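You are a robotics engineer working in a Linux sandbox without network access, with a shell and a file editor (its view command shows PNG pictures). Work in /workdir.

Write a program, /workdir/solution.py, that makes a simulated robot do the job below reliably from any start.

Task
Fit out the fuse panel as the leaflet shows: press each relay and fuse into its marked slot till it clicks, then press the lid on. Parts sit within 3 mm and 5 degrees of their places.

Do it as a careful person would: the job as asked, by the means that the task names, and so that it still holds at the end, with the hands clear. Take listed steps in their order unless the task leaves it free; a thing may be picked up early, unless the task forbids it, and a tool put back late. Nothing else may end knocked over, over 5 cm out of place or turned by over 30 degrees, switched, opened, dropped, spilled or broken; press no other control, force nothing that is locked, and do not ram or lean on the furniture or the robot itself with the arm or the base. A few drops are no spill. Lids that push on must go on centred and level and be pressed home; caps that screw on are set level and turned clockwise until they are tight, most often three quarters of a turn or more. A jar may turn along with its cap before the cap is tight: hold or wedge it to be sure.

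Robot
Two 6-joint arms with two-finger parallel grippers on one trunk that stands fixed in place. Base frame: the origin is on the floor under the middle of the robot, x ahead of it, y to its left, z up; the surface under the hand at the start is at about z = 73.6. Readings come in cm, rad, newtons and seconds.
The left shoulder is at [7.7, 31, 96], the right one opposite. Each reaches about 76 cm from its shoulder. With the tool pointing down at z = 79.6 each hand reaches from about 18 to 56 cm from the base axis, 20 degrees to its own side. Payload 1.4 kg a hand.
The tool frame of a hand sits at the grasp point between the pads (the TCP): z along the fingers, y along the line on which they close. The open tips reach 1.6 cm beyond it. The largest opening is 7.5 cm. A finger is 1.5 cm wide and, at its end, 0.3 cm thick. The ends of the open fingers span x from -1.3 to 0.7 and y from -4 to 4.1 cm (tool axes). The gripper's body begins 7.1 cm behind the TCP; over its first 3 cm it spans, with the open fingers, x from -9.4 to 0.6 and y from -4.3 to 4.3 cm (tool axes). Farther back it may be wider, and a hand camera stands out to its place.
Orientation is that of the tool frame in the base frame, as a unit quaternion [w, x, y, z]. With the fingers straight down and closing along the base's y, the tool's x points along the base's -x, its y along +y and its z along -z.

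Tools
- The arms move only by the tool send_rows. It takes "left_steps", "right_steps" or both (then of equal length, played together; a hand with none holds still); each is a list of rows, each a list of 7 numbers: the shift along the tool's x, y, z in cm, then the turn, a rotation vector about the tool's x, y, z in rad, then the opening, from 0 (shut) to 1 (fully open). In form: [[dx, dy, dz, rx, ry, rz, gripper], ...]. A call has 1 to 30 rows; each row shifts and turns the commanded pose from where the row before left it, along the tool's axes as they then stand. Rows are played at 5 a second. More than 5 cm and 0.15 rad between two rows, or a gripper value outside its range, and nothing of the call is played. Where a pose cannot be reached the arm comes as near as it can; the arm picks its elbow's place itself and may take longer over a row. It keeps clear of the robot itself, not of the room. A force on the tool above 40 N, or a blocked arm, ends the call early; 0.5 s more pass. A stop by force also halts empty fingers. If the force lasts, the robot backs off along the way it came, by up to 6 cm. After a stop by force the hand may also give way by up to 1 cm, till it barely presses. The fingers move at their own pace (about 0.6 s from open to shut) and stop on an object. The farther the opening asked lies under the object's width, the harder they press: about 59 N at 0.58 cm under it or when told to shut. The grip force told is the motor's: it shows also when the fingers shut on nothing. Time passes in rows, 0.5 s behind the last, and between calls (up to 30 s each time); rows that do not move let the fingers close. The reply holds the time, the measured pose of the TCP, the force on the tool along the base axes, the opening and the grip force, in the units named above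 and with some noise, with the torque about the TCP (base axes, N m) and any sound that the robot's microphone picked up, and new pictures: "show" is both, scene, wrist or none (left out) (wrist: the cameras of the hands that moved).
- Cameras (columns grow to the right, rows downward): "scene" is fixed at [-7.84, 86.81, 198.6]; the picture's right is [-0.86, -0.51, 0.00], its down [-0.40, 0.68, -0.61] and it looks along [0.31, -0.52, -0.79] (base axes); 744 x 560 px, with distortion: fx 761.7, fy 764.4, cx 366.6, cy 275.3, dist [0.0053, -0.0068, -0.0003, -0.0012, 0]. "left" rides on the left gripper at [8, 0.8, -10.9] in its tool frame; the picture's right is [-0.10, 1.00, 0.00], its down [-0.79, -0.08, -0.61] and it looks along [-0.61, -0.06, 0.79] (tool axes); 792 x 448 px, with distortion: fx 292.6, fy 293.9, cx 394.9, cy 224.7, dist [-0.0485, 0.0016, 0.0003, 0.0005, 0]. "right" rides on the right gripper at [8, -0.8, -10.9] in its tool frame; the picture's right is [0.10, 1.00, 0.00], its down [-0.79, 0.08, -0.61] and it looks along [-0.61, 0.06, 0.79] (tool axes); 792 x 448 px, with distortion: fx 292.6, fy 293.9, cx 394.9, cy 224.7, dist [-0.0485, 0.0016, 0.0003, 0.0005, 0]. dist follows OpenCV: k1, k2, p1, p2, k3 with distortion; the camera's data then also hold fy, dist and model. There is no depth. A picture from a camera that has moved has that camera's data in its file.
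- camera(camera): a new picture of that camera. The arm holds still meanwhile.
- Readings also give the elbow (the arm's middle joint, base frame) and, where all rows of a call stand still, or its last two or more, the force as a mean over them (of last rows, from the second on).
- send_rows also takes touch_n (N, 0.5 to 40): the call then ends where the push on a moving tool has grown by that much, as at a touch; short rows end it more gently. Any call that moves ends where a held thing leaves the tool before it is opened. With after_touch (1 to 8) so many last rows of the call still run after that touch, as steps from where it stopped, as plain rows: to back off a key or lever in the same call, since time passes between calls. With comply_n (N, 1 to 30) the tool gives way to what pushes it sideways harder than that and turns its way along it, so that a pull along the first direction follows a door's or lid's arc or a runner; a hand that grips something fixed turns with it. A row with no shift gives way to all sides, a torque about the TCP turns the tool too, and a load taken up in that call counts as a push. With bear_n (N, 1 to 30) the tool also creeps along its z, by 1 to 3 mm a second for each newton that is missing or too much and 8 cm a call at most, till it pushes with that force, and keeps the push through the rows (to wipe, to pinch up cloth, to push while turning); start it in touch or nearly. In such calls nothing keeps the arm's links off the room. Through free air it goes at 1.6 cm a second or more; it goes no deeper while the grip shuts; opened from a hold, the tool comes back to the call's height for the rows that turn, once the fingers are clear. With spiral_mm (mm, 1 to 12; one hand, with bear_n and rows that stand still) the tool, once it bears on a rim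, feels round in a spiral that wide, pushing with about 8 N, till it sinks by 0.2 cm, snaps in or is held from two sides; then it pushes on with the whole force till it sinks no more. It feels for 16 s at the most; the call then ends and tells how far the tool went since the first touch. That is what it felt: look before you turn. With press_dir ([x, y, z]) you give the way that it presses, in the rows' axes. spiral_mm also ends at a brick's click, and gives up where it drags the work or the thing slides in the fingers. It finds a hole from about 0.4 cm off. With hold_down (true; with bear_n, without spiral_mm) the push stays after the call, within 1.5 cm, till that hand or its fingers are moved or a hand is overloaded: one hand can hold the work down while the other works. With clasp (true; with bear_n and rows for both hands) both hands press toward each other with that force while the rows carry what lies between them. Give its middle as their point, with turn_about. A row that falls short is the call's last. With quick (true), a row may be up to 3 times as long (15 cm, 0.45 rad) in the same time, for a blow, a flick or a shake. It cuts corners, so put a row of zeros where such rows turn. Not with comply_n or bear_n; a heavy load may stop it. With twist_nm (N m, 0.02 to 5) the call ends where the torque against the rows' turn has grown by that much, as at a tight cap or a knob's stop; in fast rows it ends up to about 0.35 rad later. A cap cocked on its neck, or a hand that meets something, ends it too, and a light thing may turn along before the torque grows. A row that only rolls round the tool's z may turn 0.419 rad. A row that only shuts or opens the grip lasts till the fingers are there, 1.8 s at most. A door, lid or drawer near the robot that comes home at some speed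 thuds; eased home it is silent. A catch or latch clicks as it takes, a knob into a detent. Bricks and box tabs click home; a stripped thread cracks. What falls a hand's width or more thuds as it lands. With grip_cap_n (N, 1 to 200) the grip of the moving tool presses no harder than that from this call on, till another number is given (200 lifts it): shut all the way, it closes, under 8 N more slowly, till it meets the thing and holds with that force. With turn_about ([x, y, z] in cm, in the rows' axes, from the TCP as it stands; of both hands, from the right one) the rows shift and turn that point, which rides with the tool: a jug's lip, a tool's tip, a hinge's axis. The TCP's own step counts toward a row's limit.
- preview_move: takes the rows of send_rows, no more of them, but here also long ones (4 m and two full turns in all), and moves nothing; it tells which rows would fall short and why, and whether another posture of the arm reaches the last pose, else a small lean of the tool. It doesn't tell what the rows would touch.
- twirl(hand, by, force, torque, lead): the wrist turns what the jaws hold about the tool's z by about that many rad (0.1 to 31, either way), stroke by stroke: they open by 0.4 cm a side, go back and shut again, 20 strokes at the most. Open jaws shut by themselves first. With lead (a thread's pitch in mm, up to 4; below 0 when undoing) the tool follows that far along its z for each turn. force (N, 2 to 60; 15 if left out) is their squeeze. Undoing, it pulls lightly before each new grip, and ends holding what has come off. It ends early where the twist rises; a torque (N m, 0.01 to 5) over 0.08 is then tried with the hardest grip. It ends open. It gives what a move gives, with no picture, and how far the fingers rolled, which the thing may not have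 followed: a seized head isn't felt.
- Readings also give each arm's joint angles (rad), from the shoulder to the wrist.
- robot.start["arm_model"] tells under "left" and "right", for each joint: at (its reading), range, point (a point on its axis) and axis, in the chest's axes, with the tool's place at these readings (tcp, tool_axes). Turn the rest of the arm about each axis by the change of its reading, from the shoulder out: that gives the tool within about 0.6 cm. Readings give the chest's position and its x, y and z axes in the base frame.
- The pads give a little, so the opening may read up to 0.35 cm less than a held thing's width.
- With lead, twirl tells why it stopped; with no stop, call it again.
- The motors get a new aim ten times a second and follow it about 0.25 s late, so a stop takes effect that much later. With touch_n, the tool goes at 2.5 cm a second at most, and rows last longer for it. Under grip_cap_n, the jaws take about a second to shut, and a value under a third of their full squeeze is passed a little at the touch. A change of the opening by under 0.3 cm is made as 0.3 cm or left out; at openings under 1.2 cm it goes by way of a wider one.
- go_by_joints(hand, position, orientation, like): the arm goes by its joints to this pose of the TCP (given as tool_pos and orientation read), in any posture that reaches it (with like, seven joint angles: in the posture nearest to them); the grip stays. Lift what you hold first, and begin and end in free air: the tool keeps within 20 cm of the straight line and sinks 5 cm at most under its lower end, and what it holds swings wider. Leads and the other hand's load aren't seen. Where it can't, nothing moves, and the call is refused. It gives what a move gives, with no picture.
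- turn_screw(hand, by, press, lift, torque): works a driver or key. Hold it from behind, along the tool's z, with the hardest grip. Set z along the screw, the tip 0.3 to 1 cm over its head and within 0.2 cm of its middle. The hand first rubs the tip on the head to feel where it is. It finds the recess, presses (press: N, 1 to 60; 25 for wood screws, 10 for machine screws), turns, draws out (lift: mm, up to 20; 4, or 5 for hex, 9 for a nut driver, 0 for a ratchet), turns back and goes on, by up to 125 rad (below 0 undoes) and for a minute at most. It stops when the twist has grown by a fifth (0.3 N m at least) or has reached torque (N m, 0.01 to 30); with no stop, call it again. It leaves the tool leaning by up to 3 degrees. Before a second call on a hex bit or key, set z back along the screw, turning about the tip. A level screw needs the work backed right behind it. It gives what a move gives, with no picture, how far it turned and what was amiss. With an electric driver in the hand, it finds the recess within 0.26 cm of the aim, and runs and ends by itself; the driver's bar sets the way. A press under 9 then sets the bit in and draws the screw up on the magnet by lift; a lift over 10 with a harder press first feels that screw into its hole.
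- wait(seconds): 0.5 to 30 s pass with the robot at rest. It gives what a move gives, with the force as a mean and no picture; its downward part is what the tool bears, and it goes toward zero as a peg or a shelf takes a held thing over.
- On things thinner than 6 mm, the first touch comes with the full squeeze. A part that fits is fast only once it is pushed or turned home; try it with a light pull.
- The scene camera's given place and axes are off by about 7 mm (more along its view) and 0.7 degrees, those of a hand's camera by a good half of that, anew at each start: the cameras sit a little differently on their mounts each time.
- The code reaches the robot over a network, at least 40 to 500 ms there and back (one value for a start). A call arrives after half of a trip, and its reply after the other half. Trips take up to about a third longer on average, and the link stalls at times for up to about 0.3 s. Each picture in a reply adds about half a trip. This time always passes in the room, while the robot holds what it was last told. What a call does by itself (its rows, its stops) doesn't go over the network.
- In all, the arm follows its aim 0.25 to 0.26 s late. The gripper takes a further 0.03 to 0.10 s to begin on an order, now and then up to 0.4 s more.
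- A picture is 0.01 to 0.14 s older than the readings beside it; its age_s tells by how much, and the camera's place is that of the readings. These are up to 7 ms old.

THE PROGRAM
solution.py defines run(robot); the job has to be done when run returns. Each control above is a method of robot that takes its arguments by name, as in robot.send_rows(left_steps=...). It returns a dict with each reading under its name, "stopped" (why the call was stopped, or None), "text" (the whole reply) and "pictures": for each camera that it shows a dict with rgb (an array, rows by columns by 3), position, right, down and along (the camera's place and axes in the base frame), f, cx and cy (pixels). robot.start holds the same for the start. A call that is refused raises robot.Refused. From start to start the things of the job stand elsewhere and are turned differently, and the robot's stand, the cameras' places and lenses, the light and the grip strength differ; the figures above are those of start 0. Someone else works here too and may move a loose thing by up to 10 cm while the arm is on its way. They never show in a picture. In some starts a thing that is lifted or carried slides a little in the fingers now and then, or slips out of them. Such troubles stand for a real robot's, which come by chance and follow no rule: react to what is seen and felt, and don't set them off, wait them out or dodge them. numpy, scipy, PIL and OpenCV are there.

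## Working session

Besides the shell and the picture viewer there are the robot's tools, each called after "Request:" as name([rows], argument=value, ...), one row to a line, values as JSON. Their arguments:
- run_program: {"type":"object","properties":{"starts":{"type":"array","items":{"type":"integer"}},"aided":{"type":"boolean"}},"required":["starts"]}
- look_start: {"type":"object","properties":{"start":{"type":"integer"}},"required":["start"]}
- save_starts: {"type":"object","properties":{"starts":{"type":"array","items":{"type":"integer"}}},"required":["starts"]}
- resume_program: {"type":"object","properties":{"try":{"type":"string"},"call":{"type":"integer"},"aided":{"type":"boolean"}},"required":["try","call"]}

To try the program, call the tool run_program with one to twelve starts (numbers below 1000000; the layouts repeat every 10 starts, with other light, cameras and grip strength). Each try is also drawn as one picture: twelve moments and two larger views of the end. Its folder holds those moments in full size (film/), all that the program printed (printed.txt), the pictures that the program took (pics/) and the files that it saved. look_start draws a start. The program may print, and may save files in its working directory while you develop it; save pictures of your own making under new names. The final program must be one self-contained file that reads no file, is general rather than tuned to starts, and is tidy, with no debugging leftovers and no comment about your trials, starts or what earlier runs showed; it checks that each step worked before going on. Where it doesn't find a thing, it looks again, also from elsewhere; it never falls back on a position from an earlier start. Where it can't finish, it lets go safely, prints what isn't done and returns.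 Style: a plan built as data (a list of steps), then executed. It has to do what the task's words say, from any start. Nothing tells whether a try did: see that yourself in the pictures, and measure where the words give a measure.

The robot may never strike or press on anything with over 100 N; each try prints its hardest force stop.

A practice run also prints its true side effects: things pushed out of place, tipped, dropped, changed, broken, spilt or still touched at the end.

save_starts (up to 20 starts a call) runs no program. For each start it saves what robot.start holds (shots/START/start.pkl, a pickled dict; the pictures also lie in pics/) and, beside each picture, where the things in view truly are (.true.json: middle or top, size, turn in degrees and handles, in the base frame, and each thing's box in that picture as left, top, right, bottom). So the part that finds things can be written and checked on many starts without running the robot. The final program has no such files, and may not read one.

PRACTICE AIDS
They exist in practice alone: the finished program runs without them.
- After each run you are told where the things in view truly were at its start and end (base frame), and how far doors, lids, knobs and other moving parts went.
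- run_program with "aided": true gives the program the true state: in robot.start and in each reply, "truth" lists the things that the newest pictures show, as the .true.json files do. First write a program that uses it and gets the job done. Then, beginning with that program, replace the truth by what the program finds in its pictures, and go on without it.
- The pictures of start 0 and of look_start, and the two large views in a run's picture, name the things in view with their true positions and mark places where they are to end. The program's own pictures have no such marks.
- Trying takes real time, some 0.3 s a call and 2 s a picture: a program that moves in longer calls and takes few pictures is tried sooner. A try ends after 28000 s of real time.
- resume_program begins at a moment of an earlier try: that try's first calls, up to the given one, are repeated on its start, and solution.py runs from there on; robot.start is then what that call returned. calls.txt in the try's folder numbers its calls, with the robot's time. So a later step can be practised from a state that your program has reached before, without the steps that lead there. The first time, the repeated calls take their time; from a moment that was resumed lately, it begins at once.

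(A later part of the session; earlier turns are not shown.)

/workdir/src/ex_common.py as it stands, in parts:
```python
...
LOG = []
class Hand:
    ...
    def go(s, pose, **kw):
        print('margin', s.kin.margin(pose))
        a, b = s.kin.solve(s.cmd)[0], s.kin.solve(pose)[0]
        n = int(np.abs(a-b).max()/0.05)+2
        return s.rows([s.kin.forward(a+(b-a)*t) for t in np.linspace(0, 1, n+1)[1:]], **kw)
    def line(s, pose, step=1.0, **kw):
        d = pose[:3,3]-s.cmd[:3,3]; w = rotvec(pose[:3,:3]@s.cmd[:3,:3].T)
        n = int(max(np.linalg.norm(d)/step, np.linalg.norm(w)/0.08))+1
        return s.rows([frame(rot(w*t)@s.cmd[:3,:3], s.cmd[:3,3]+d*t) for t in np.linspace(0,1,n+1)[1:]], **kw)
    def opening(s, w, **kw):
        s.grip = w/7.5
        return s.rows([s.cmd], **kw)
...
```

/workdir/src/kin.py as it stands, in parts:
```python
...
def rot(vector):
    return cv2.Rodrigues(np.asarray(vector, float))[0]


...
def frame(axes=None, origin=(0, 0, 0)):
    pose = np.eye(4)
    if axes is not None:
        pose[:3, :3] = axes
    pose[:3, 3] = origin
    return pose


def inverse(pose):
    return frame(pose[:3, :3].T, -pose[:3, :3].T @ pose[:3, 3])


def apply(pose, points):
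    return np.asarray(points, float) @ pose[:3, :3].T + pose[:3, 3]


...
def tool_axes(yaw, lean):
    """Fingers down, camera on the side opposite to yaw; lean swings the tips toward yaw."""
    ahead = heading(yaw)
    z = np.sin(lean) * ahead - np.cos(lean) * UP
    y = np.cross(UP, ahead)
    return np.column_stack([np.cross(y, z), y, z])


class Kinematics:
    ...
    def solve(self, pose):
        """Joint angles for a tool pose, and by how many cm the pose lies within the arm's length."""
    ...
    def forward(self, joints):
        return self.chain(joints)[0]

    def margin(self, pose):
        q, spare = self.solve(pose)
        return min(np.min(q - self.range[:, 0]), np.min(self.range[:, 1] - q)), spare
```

View /workdir/runs/003_start0/film.png

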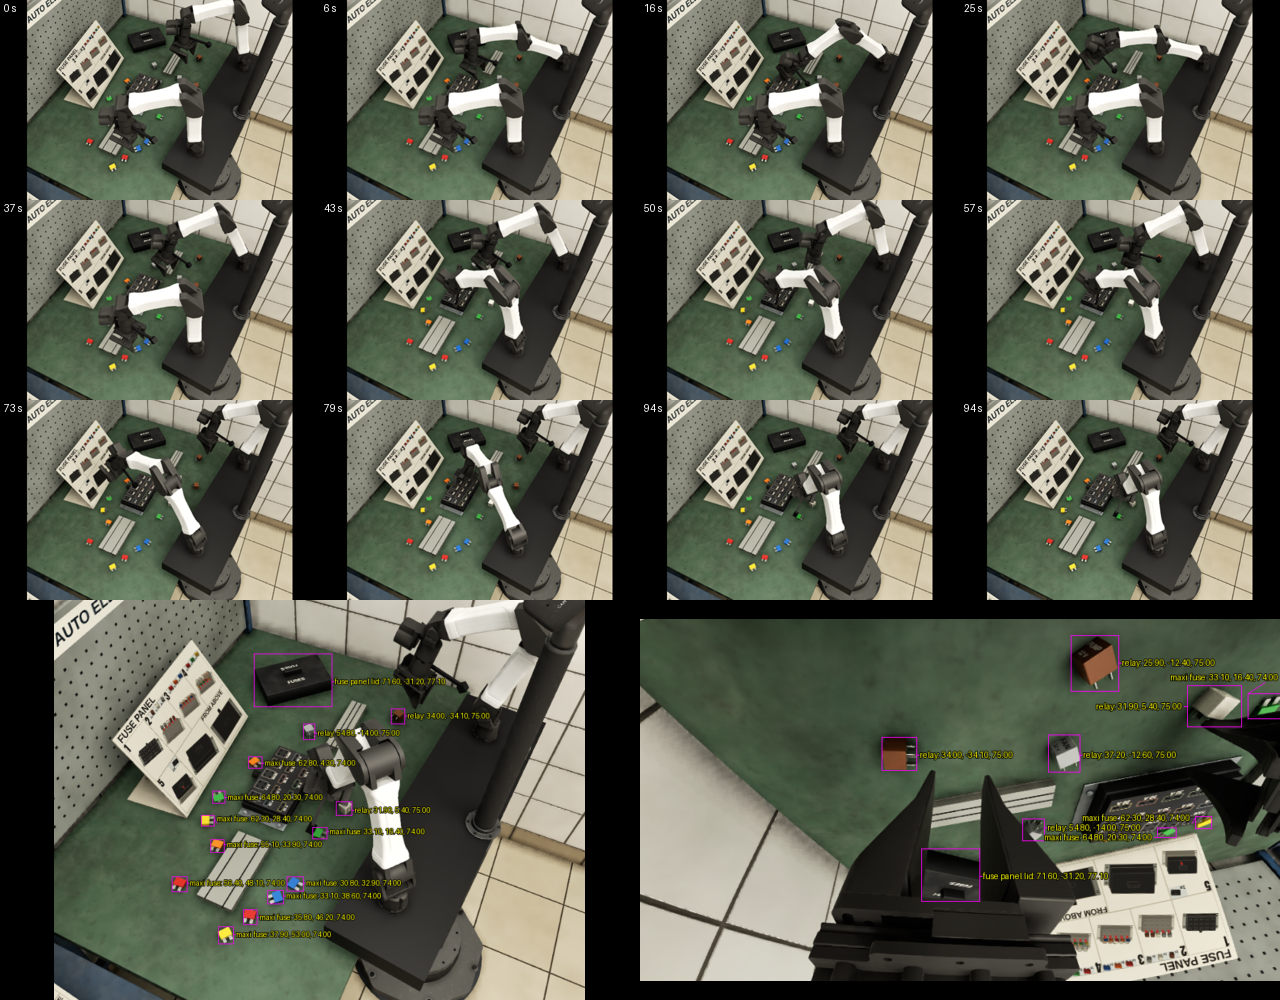

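```bash
cd /workdir; cat > mont.py <<'E'
import sys,cv2,numpy as np
out,cols,sc=sys.argv[1],int(sys.argv[2]),float(sys.argv[3])
ims=[]
for f in sys.argv[4:]:
    flip=f.endswith('@'); f=f.rstrip('@'); crop=None
    if ':' in f: f,c=f.split(':'); crop=list(map(int,c.split(',')))
    im=cv2.imread(f)
    if crop: im=im[crop[1]:crop[3],crop[0]:crop[2]]
    if flip: im=im[::-1,::-1].copy()
    im=cv2.resize(im,None,fx=sc,fy=sc,interpolation=cv2.INTER_CUBIC if sc>1 else cv2.INTER_AREA)
    cv2.putText(im,f.split('/')[-1][:-4],(3,12),0,0.4,(0,255,255),1)
    ims.append(im)
h=max(i.shape[0] for i in ims);w=max(i.shape[1] for i in ims)
rows=(len(ims)+cols-1)//cols
M=np.zeros((rows*h,cols*w,3),np.uint8)
for k,i in enumerate(ims): M[k//cols*h:k//cols*h+i.shape[0],k%cols*w:k%cols*w+i.shape[1]]=i
cv2.imwrite(out,M)
E
P=runs/003_start0/pics; python3 mont.py v/a.png 1 1.7 $P/005_right.png@ $P/009_right.png@; python3 mont.py v/b.png 1 1.7 $P/016_right.png@ $P/040_left.png@
```

```text
(no output)
```

View /workdir/v/a.png

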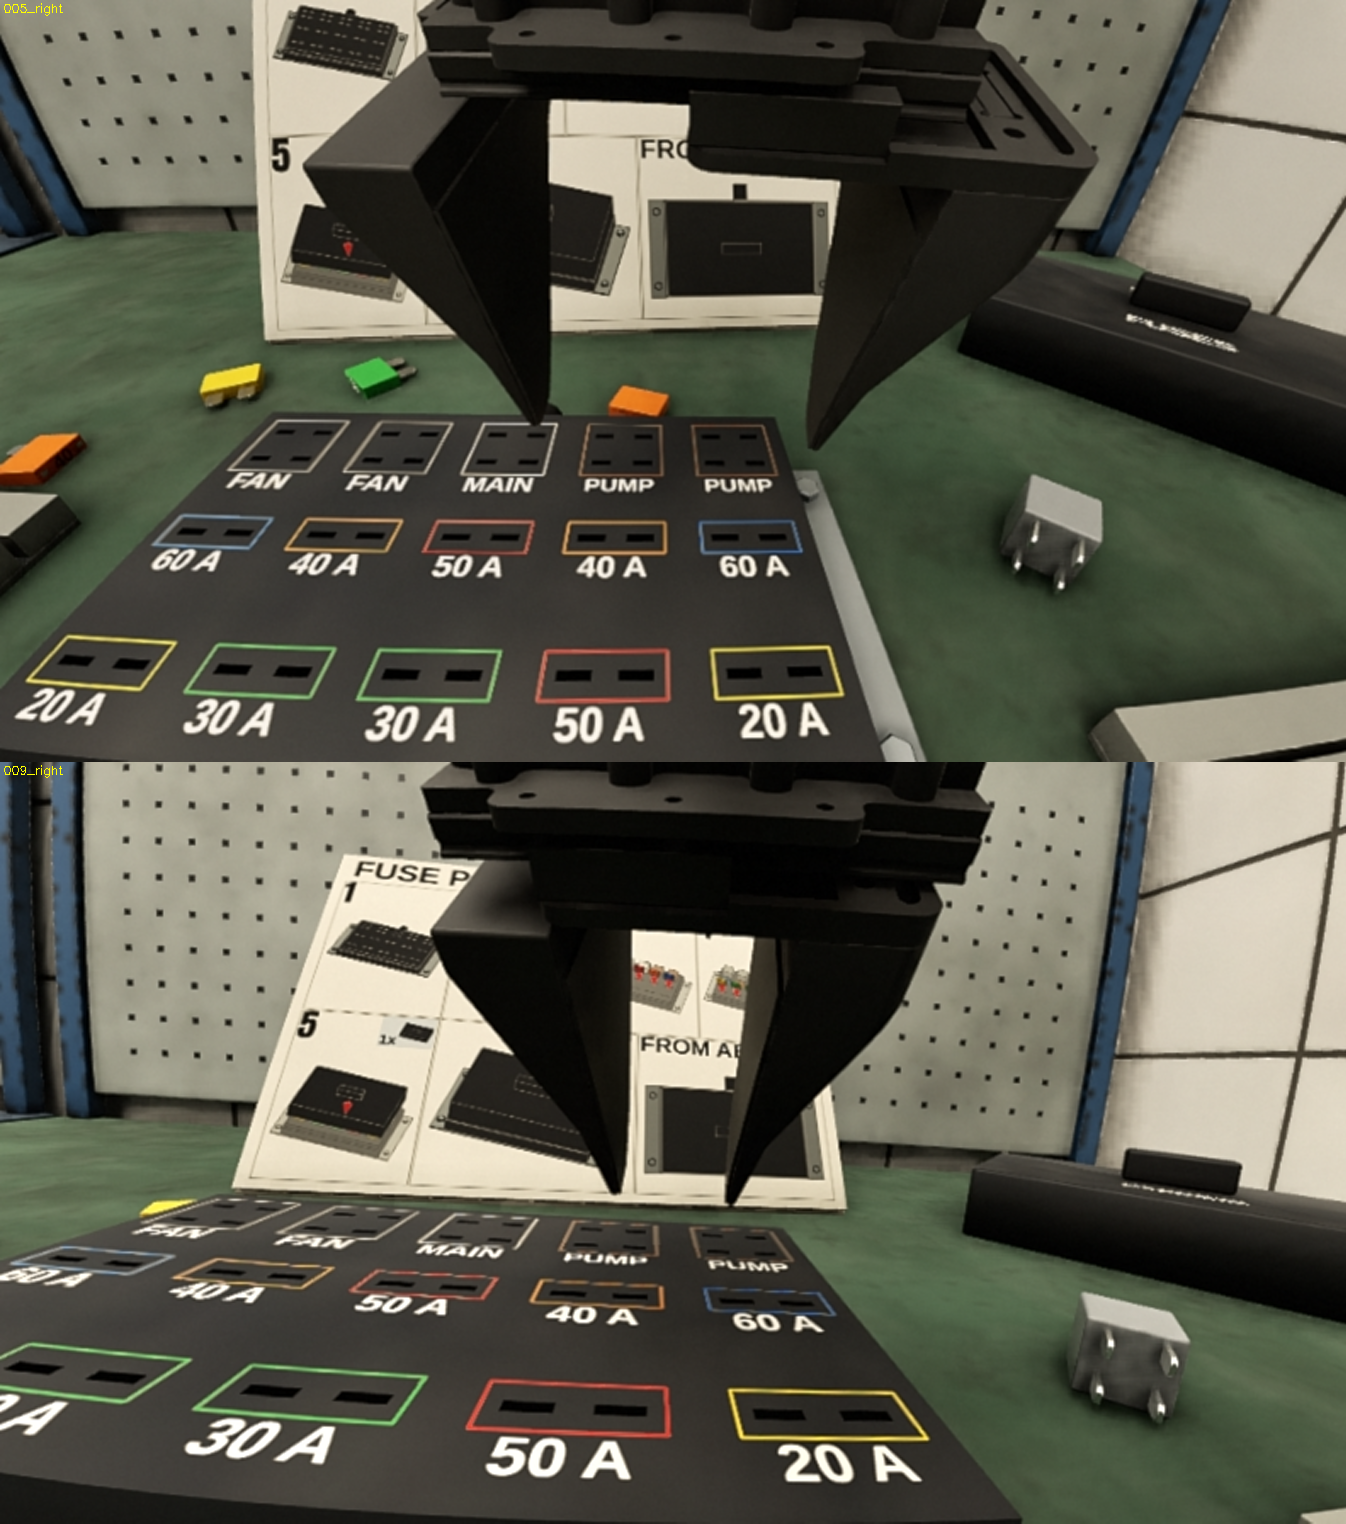

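View /workdir/v/b.png

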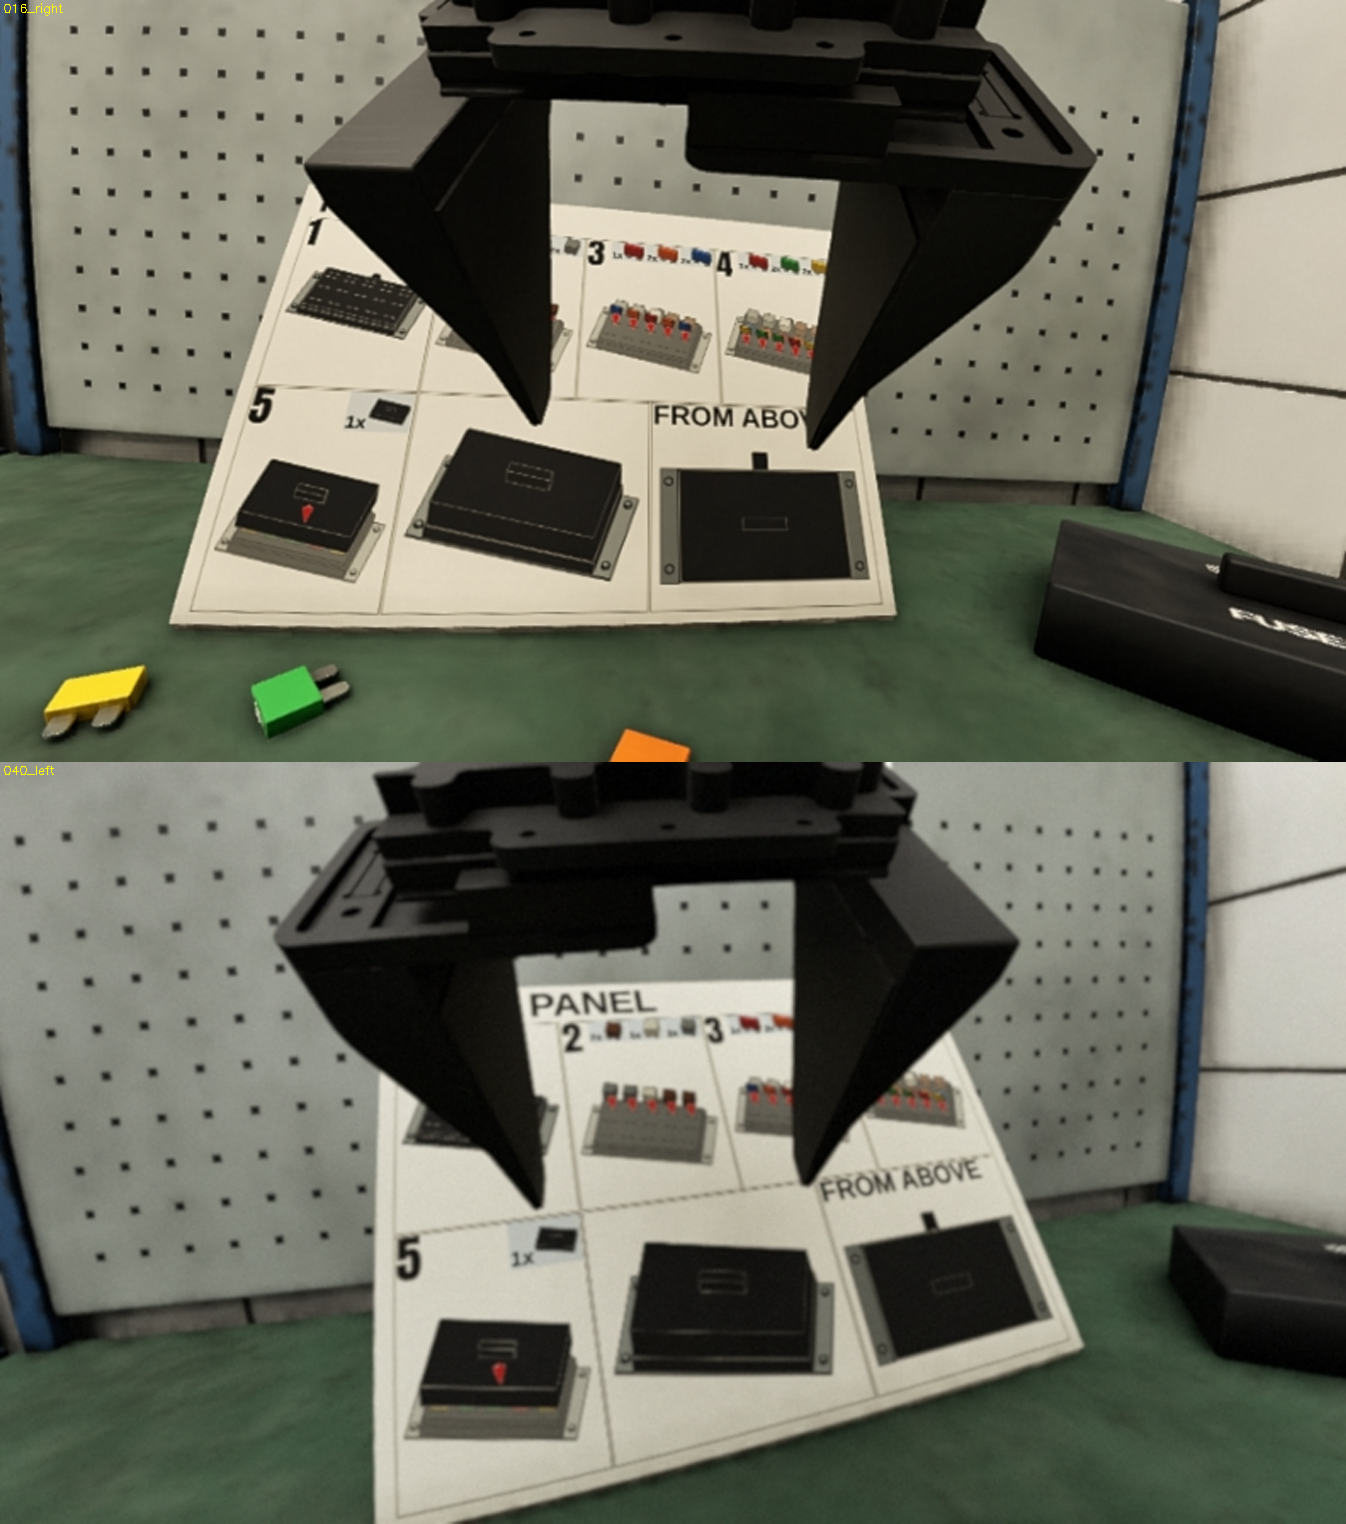

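```bash
cd /workdir; P=runs/003_start0/pics; python3 mont.py v/a.png 2 0.9 $P/024_left.png@ $P/030_left.png@ $P/034_left.png@ $P/047_left.png@ $P/003_right.png@ $P/043_left.png@; python3 - <<'E'
import json,cv2,numpy as np
T=[]
for s in range(10):
  for c in ('right','left'):
    im=cv2.imread(f'shots/{s}/pics/000_{c}.png')
    for t in json.load(open(f'shots/{s}/pics/000_{c}.true.json'))['things']:
        if t['name']=='relay' and 'box' in t:
            l,tp,r,b=t['box']
            if r-l>33 and l>5 and r<785 and tp>3:
                x,y=(l+r)/2,(tp+b)/2
                p=cv2.resize(cv2.getRectSubPix(im,(64,64),(x,y)),None,fx=2.5,fy=2.5,interpolation=cv2.INTER_CUBIC)
                cv2.putText(p,f"{s} {t['yaw']:.0f}",(2,12),0,.45,(0,255,255)); T.append(p)
T=T[:24]
while len(T)%8: T.append(T[0]*0)
cv2.imwrite('v/b.png',np.vstack([np.hstack(T[i:i+8]) for i in range(0,len(T),8)]))
E
```

```text
(no output)
```

View /workdir/v/a.png

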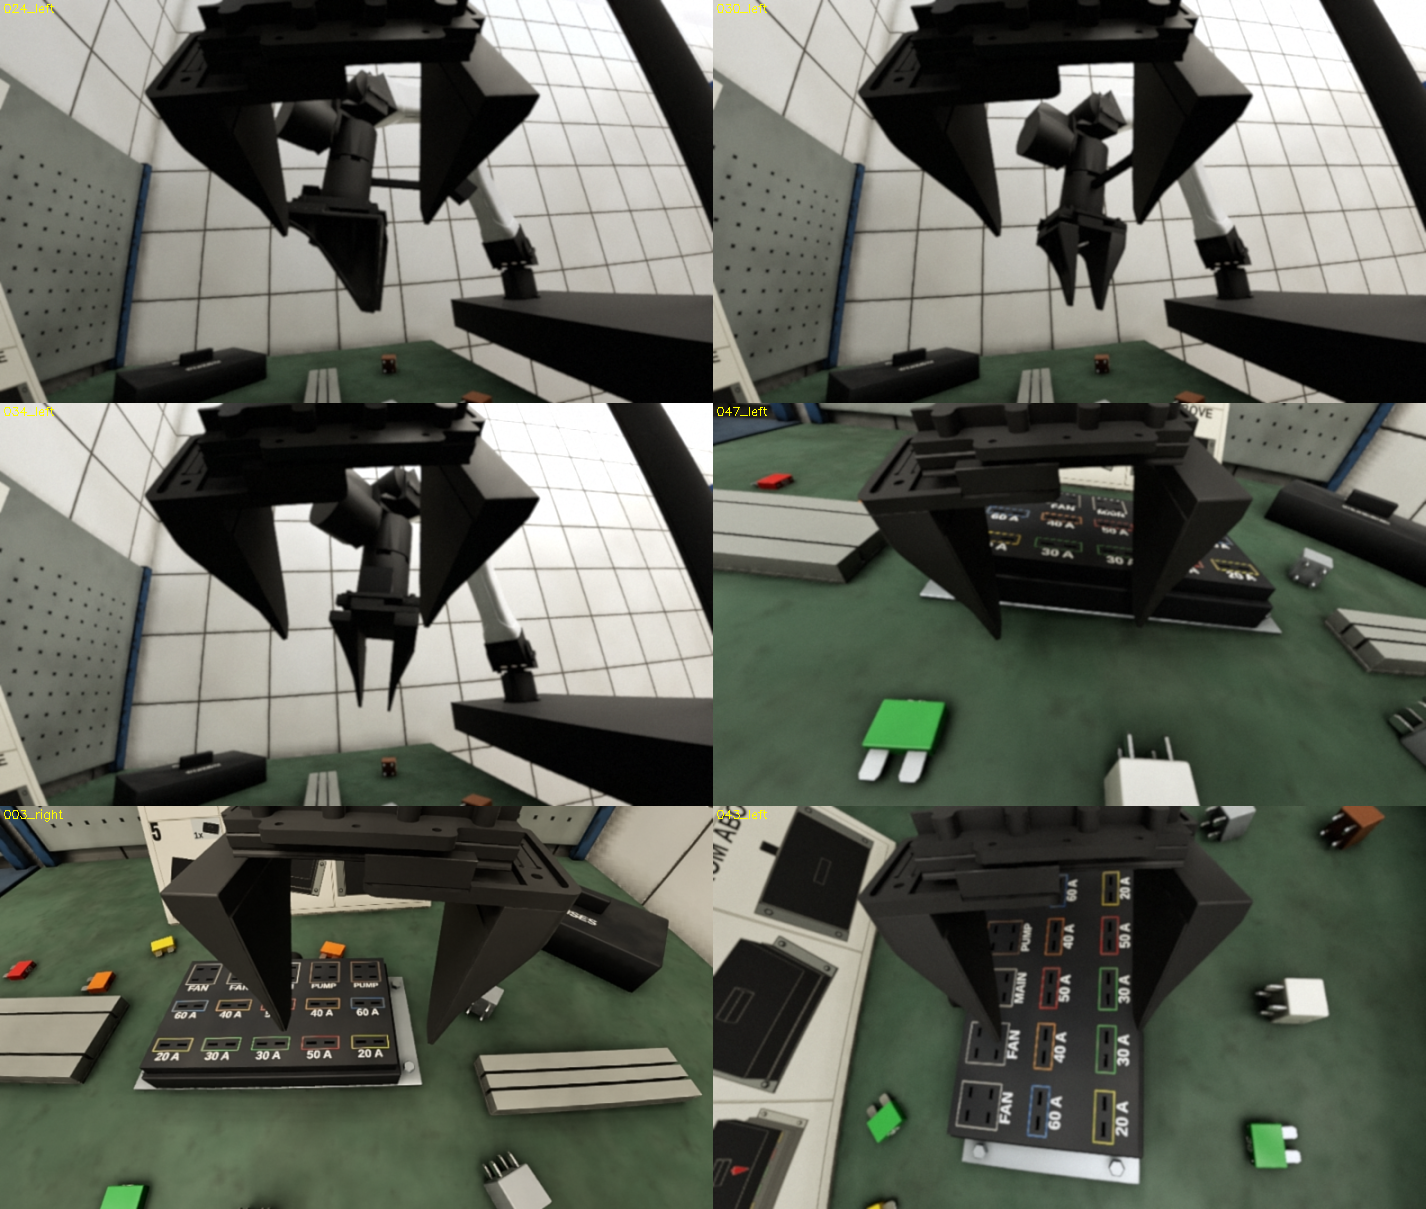

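View /workdir/v/b.png

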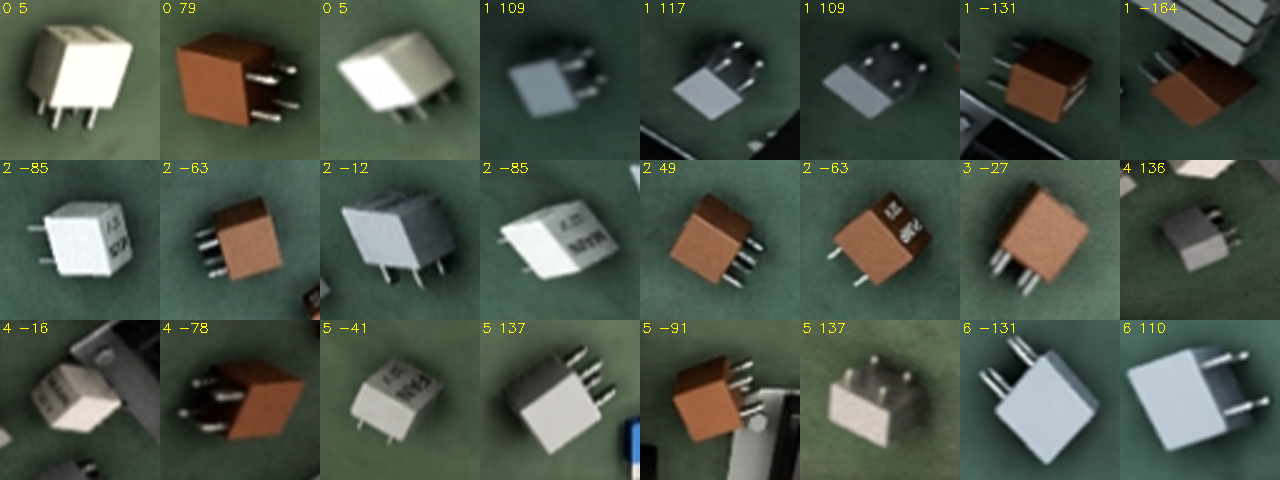

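```bash
cd /workdir; cat > src/cam.py <<'E'


class View:
    """One picture with its lens and the pose of its camera."""

    def __init__(self, picture):
        self.rgb = np.ascontiguousarray(picture["rgb"], np.uint8)
        self.size = self.rgb.shape[1::-1]
        self.focal = np.array([picture["f"], picture.get("fy", picture["f"])], float)
        self.centre = np.array([picture["cx"], picture["cy"]], float)
        self.dist = np.array(picture.get("dist", np.zeros(5)), float)
        axes = np.column_stack([picture["right"], picture["down"], picture["along"]])
        self.pose = frame(Rotation.from_matrix(axes).as_matrix(), picture["position"])

    def pixels(self, local):
        depth = np.maximum(local[..., 2], 0.5)
        x, y = local[..., 0] / depth, local[..., 1] / depth
        k1, k2, p1, p2, k3 = self.dist
        r = np.minimum(x * x + y * y, 4.0)
        gain = 1 + r * (k1 + r * (k2 + r * k3))
        bent = np.stack([x * gain + 2 * p1 * x * y + p2 * (r + 2 * x * x),
                         y * gain + 2 * p2 * x * y + p1 * (r + 2 * y * y)], -1)
        return bent * self.focal + self.centre

    def project(self, points):
        return self.pixels(apply(inverse(self.pose), points))

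    def rays(self, pixels):
        bent = (np.asarray(pixels, float) - self.centre) / self.focal
        local = np.concatenate([bent, np.ones_like(bent[..., :1])], -1)
        for _ in range(12):
            local[..., :2] += bent - (self.pixels(local) - self.centre) / self.focal
        return local

    def on_level(self, pixels, height):
        rays = self.rays(pixels) @ self.pose[:3, :3].T
        return self.pose[:3, 3] + rays * (height - self.pose[2, 3]) / rays[..., 2:]
E
cat > dev.py <<'E'
import json,pickle,sys
exec(open('/workdir/src/kin.py').read()); exec(open('/workdir/src/cam.py').read())
np.set_printoptions(precision=3,suppress=True,linewidth=170)
def load(p):
    d=json.load(open(p+'.json')); d['rgb']=cv2.imread(p+'.png')[...,::-1]; return View(d)
E
python3 - <<'E'
from dev import *
from scipy.optimize import least_squares
v=load('runs/003_start0/pics/005_right')
# flipped 1.7x coordinates of slot centres
c=np.array([[289,446],[399,448],[510,450],[621,451],[734,451],[213,532],[344,535],[479,537],[614,538],[750,537],[101,662],[260,670],[430,676],[604,676],[775,672]])
px=np.array([791,447])-((c+.5)/1.7-.5)
def mod(p):
    return np.array([[x,(2-j)*4.4,0] for x in (p[6],0,p[7]) for j in range(5)])
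def res(p):
    T=frame(rot(p[:3]),p[3:6]); return (v.project(apply(T,mod(p)))-px).ravel()
s=least_squares(res,[0,0,0,50,5,77,4,-4]); print(s.x,np.abs(s.fun).max())
T=frame(rot(s.x[:3]),s.x[3:6])
xs=np.arange(7.5,-7.5,-.02); ys=np.arange(12,-12,-.02)
G=np.stack([*np.meshgrid(xs,ys,indexing='ij'),np.zeros((len(xs),len(ys)))],-1)
m=v.project(apply(T,G)).astype(np.float32)
im=cv2.remap(v.rgb,m,None,cv2.INTER_CUBIC)[...,::-1].copy()
for k in range(25): cv2.line(im,(k*50,0),(k*50,10),(0,255,255)); cv2.putText(im,str(12-k),(k*50-5,24),0,.4,(0,255,255))
for k in range(15): cv2.line(im,(0,25+k*50),(10,25+k*50),(0,255,255)); cv2.putText(im,str(7-k),(12,30+k*50),0,.4,(0,255,255))
cv2.imwrite('v/a.png',im)
E
```

```text
[ 0.001 -0.003  0.123 50.222  7.771 78.388  4.257 -4.366] 0.7979816370139474
```

View /workdir/v/a.png

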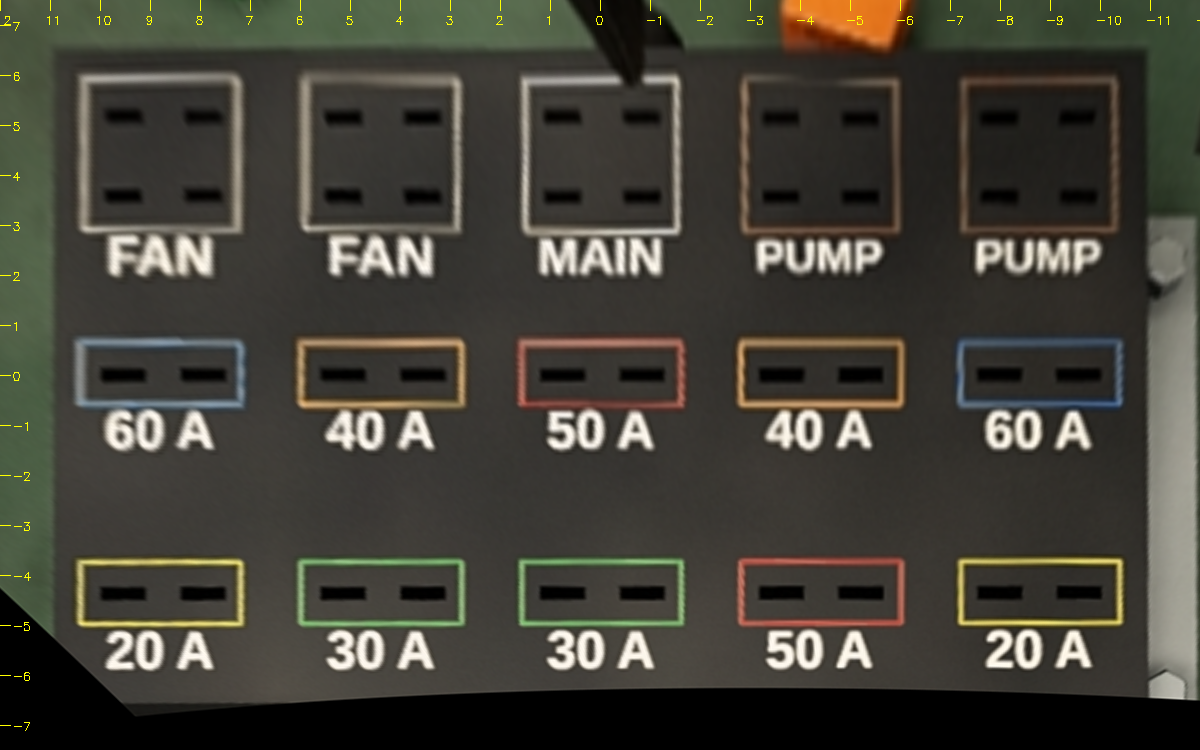

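```bash
cd /workdir; cat > src/ex2.py <<'E'
def run(robot):
    L, R = Hand(robot, 'left'), Hand(robot, 'right')
    D = np.radians
    rng = np.random.default_rng(1)
    def rec(H, tag):
        LOG.append((tag, H.name, H.r, H.cmd.copy()))
    t0 = time.time()
    for H in (R, L):
        home = H.cmd.copy()
        n = 0
        while n < 16:
            yaw, lean = D(rng.uniform(-110, 110)), D(rng.uniform(-25, 42))
            A = tool_axes(yaw, lean) @ rot([D(rng.uniform(-25, 25)), 0, 0])
            along = A @ np.array([-0.3, 0, 0.95])
            cam = np.array([50, 6, 78]) + rng.uniform(-3, 3, 3)*[1,1,0] - along*rng.uniform(19, 25)
            P = frame(A, cam - A @ [8, 0, -10.9])
            m = H.kin.margin(P)
            if m[0] < 0.12 or m[1] < 0.8 or P[2, 3] < 85: continue
            a, b = H.kin.solve(H.cmd)[0], H.kin.solve(P)[0]
            if min(H.kin.forward(a+(b-a)*t)[2, 3] for t in np.linspace(0, 1, 20)) < 84: continue
            n += 1
            H.go(P); H.rows([H.cmd], show='wrist'); rec(H, 'pose')
        if H is R:
            P = frame(tool_axes(D(7), D(45)), (50, 4, 82))
            H.go(frame(P[:3,:3], (48, 4, 88))); H.line(P)
            for ax in range(3):
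                for sg in [1]*6+[-1]*12+[1]*6:
                    Q = H.cmd.copy(); Q[ax, 3] += 0.1*sg
                    H.rows([Q]); rec(H, 'step')
            H.opening(0)
            H.line(frame(P[:3,:3], (46.5, 5, 81)), show='wrist'); rec(H, 'press')
            for k in range(14):
                Q = H.cmd.copy(); Q[2, 3] -= 0.4
                r = H.rows([Q, Q, Q], show='wrist'); rec(H, 'press')
                if r['stopped'] or r['right_wrist_force'][2] > 28: break
            print(r['text'])
            H.line(frame(P[:3,:3], (46.5, 5, 90)))
        H.go(home)
    print(time.time()-t0)
    pickle.dump(LOG, open('log.pkl', 'wb'))
E
cat src/kin.py src/ex_common.py src/ex2.py > solution.py
```

```text
(no output)
```

Request:
run_program(starts=[0,10], aided=true)

```text
start 0: the program ran to its end; ended at 306 s after 166 calls; force stops 0; side effects: none; picture: runs/004_start0/film.png
truly, at the start (base frame, cm): relay middle [37.2, -12.6, 75.0], turned 27.0 degrees; relay middle [54.8, -14.0, 75.0], turned 147.0 degrees; relay middle [32.6, 5.9, 75.0], turned 5.0 degrees; relay middle [34.0, -34.1, 75.0], turned 79.0 degrees; relay middle [25.9, -12.4, 75.0], turned 34.0 degrees; maxi fuse middle [33.1, 38.6, 74.0], turned -39.0 degrees; maxi fuse middle [62.8, 4.3, 74.0], turned 76.0 degrees; maxi fuse middle [35.8, 46.2, 74.0], turned 20.0 degrees; maxi fuse middle [55.1, 33.9, 74.0], turned 12.0 degrees; maxi fuse middle [30.8, 32.9, 74.0], turned 89.0 degrees; maxi fuse middle [62.3, 28.4, 74.0], turned 125.0 degrees; maxi fuse middle [64.8, 20.3, 74.0], turned -127.0 degrees; maxi fuse middle [33.1, 16.4, 74.0], turned 99.0 degrees; maxi fuse middle [56.4, 48.1, 74.0], turned 10.0 degrees; maxi fuse middle [37.9, 53.0,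 74.0], turned 59.0 degrees; fuse panel lid middle [71.6, -31.2, 77.1], turned 52.0 degrees
truly, at the end (base frame, cm): relay middle [37.2, -12.6, 75.0], turned 27.0 degrees; relay middle [54.8, -14.0, 75.0], turned 147.0 degrees; relay middle [32.6, 5.9, 75.0], turned 5.0 degrees; relay middle [34.0, -34.1, 75.0], turned 79.0 degrees; relay middle [25.9, -12.4, 75.0], turned 34.0 degrees; maxi fuse middle [33.1, 38.6, 74.0], turned -39.0 degrees; maxi fuse middle [62.8, 4.3, 74.0], turned 76.0 degrees; maxi fuse middle [35.8, 46.2, 74.0], turned 20.0 degrees; maxi fuse middle [55.1, 33.9, 74.0], turned 12.0 degrees; maxi fuse middle [30.8, 32.9, 74.0], turned 89.0 degrees; maxi fuse middle [62.3, 28.4, 74.0], turned 125.0 degrees; maxi fuse middle [64.8, 20.3, 74.0], turned -127.0 degrees; maxi fuse middle [33.1, 16.4, 74.0], turned 99.0 degrees; maxi fuse middle [56.4, 48.1, 74.0], turned 10.0 degrees; maxi fuse middle [37.9, 53.0, 74.0], turned 59.0 degrees; fuse panel lid middle [71.6, -31.2, 77.1], turned 52.0 degrees
.711 87.104] err [-0.097  0.109 -0.124] [-0.369  0.554 -0.031] F [7.4, -3.2, -1.4] w 7.51 246.6
left cmd [45.377 11.711 87.104] err [-0.137  0.089 -0.154] [-0.369  0.554 -0.031] F [1.9, -1.3, -1.2] w 7.51 247.4
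margin (np.float64(0.32646652731011927), np.float64(4.396125409094786))
left cmd [50.758 12.785 85.589] err [-0.068 -0.035  0.151] [ 0.205 -0.275 -0.365] F [-13.3, 1.7, -0.7] w 7.51 256.9
left cmd [50.758 12.785 85.589] err [0.012 0.075 0.211] [ 0.112 -0.496 -0.244] F [-2.3, 0.2, -0.2] w 7.51 257.8
margin (np.float64(1.1837650993525313), np.float64(16.209734352226192))
left cmd [43.657  8.02  88.123] err [-0.127  0.13  -0.243] [0.029 0.304 0.56 ] F [-1.3, 0.1, -0.7] w 7.51 265.7
left cmd [43.657  8.02  88.123] err [-0.187  0.    -0.223] [0.1   0.313 0.348] F [0.7, -0.3, -0.3] w 7.51 266.5
margin (np.float64(0.28555816181959437), np.float64(2.088232067696431))
left cmd [50.481  7.852 88.409] err [-0.021 -0.012  0.231] [ 0.087 -0.473  0.205] F [-15.4, 3.1, -2.6] w 7.51 272.1
left cmd [50.481  7.852 88.409] err [-0.011 -0.042  0.261] [ 0.17  -0.546  0.221] F [-4.0, 1.0, -0.8] w 7.51 272.9
margin (np.float64(0.2674353314370481), np.float64(1.1671944283369697))
left cmd [49.452  2.936 86.914] err [0.198 0.564 0.136] [-2.122  1.432  0.469] F [1.1, 1.0, 0.4] w 7.51 276.6
left cmd [49.452  2.936 86.914] err [0.188 0.554 0.126] [-2.122  1.432  0.469] F [-2.3, 1.9, -1.0] w 7.51 277.5
margin (np.float64(0.8389548150381074), np.float64(8.79104293210871))
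left cmd [47.331  6.981 88.682] err [-0.101  0.429 -0.292] [-1.133  1.758  0.12 ] F [8.9, -4.7, -0.1] w 7.51 281.8
left cmd [47.331  6.981 88.682] err [-0.081  0.429 -0.332] [-1.133  1.758  0.12 ] F [3.1, -1.4, -0.2] w 7.51 282.6
margin (np.float64(0.5366242812434383), np.float64(4.806458054173746))
left cmd [47.934  7.494 88.559] err [0.016 0.316 0.011] [-1.507  0.667  0.132] F [-5.4, 3.4, 0.5] w 7.51 284.9
left cmd [47.934  7.494 88.559] err [0.016 0.316 0.021] [-1.507  0.667  0.132] F [-4.1, 0.2, -0.1] w 7.51 285.7
margin (np.float64(0.21789236348014818), np.float64(7.454126639717828))
left cmd [46.332  3.436 86.527] err [-0.052  0.484 -0.347] [-1.778  1.94   0.346] F [-1.9, 3.2, -2.1] w 7.51 293.9
left cmd [46.332  3.436 86.527] err [-0.042  0.504 -0.377] [-1.688  1.997  0.386] F [1.3, -1.8, -0.1] w 7.51 294.7
margin (np.float64(0.27965284691770265), np.float64(14.71195215288499))
left cmd [27.01 45.32 96.44] err [ 0.08  0.57 -0.96] [-1.374  1.599  0.701] F [1.3, -0.5, -0.8] w 7.51 305.8
243.64600586891174

start 10: the program ran to its end; ended at 320 s after 166 calls; force stops 0; side effects: none; picture: runs/004_start10/film.png
truly, at the start (base frame, cm): relay middle [37.2, -12.6, 74.5], turned 27.0 degrees; relay middle [54.8, -14.0, 74.5], turned 147.0 degrees; relay middle [32.6, 5.9, 74.5], turned 5.0 degrees; relay middle [34.0, -34.1, 74.5], turned 79.0 degrees; relay middle [25.9, -12.4, 74.5], turned 34.0 degrees; maxi fuse middle [33.1, 38.6, 73.6], turned -39.0 degrees; maxi fuse middle [62.8, 4.3, 73.6], turned 76.0 degrees; maxi fuse middle [35.8, 46.2, 73.6], turned 20.0 degrees; maxi fuse middle [55.1, 33.9, 73.6], turned 12.0 degrees; maxi fuse middle [30.8, 32.9, 73.6], turned 89.0 degrees; maxi fuse middle [62.3, 28.4, 73.6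], turned 125.0 degrees; maxi fuse middle [64.8, 20.3, 73.6], turned -127.0 degrees; maxi fuse middle [33.1, 16.4, 73.6], turned 99.0 degrees; maxi fuse middle [56.4, 48.1, 73.6], turned 10.0 degrees; maxi fuse middle [37.9, 53.0, 73.6], turned 59.0 degrees; fuse panel lid middle [71.6, -31.2, 76.6], turned 52.0 degrees
truly, at the end (base frame, cm): relay middle [37.2, -12.6, 74.5], turned 27.0 degrees; relay middle [54.8, -14.0, 74.5], turned 147.0 degrees; relay middle [32.6, 5.9, 74.5], turned 5.0 degrees; relay middle [34.0, -34.1, 74.5], turned 79.0 degrees; relay middle [25.9, -12.4, 74.5], turned 34.0 degrees; maxi fuse middle [33.1, 38.6, 73.6], turned -39.0 degrees; maxi fuse middle [62.8, 4.3, 73.6], turned 76.0 degrees; maxi fuse middle [35.8, 46.2, 73.6], turned 20.0 degrees; maxi fuse middle [55.1, 33.9, 73.6], turned 12.0 degrees; maxi fuse middle [30.8, 32.9, 73.6], turned 89.0 degrees; maxi fuse middle [62.3, 28.4, 73.6], turned 125.0 degrees; maxi fuse middle [64.8, 20.3, 73.6], turned -127.0 degrees; maxi fuse middle [33.1, 16.4, 73.6], turned 99.0 degrees; maxi fuse middle [56.4, 48.1, 73.6], turned 10.0 degrees; maxi fuse middle [37.9, 53.0, 73.6], turned 59.0 degrees; fuse panel lid middle [71.6, -31.2, 76.6], turned 52.0 degrees
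 11.71  87.101] err [ 0.012  0.06  -0.031] [-0.107  0.442  0.189] F [3.0, -2.2, 0.1] w 7.51 258.7
left cmd [45.378 11.71  87.101] err [-0.038  0.06  -0.061] [-0.207  0.481  0.15 ] F [1.7, -1.0, -1.2] w 7.51 259.6
margin (np.float64(0.3269303954561942), np.float64(4.42360101432503))
left cmd [50.756 12.784 85.584] err [0.044 0.046 0.306] [ 0.103 -0.522 -0.404] F [-13.9, 1.1, -0.5] w 7.51 269.3
left cmd [50.756 12.784 85.584] err [0.094 0.006 0.346] [-0.06  -0.679 -0.369] F [-0.2, 0.6, 1.2] w 7.51 270.2
margin (np.float64(1.1838180460879524), np.float64(16.22225622483375))
left cmd [43.656  8.019 88.121] err [-0.066  0.121 -0.151] [0.02  0.443 0.318] F [2.5, -1.6, -2.8] w 7.51 278.3
left cmd [43.656  8.019 88.121] err [-0.096  0.051 -0.191] [0.032 0.342 0.207] F [1.7, -0.8, 0.5] w 7.51 279.2
margin (np.float64(0.28683142985529697), np.float64(2.1181197344315805))
left cmd [50.479  7.851 88.404] err [0.001 0.009 0.356] [ 0.154 -0.523  0.304] F [-7.4, 1.5, -2.4] w 7.51 284.8
left cmd [50.479  7.851 88.404] err [0.001 0.009 0.376] [ 0.189 -0.663  0.417] F [-3.2, 1.2, -1.2] w 7.51 285.7
margin (np.float64(0.26842159999980253), np.float64(1.1888081983046845))
left cmd [49.45   2.936 86.911] err [-0.04   0.064  0.209] [-0.21  -0.13  -0.112] F [-2.1, 2.4, -1.3] w 7.51 289.5
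left cmd [49.45   2.936 86.911] err [-0.04   0.064  0.209] [-0.21  -0.13  -0.112] F [0.2, 1.1, 0.5] w 7.51 290.4
margin (np.float64(0.8384319694280222), np.float64(8.808282879827793))
left cmd [47.33   6.981 88.679] err [-0.12   0.049 -0.219] [ 0.217  0.077 -0.086] F [-1.5, -0.1, -1.5] w 7.51 294.8
left cmd [47.33   6.981 88.679] err [-0.13   0.049 -0.229] [ 0.383  0.149 -0.167] F [2.0, -1.3, -0.9] w 7.51 295.7
margin (np.float64(0.5363996823006616), np.float64(4.823880890978913))
left cmd [47.933  7.494 88.556] err [-0.063  0.026  0.304] [ 0.163 -0.469 -0.32 ] F [-3.9, 2.5, -0.8] w 7.51 298.2
left cmd [47.933  7.494 88.556] err [-0.033  0.076  0.304] [ 0.134 -0.58  -0.206] F [-2.6, 1.5, -0.7] w 7.51 299.1
margin (np.float64(0.21704404418122936), np.float64(7.463253161601301))
left cmd [46.33   3.435 86.527] err [-0.     0.215 -0.027] [-0.126  0.236  0.379] F [5.0, -6.8, -0.6] w 7.51 307.4
left cmd [46.33   3.435 86.527] err [-0.08   0.035 -0.077] [-0.107  0.278 -0.047] F [1.0, -1.4, 0.2] w 7.51 308.3
margin (np.float64(0.2975805257822155), np.float64(15.172536223606087))
left cmd [26.79 45.33 95.94] err [-0.22  0.06 -0.06] [0.001 0.227 0.231] F [-5.0, -3.6, -3.5] w 7.51 319.8
251.0216567516327
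```

```bash
cd /workdir; ls runs
```

```text
002_start1
003_start0
004_start0
004_start10
```

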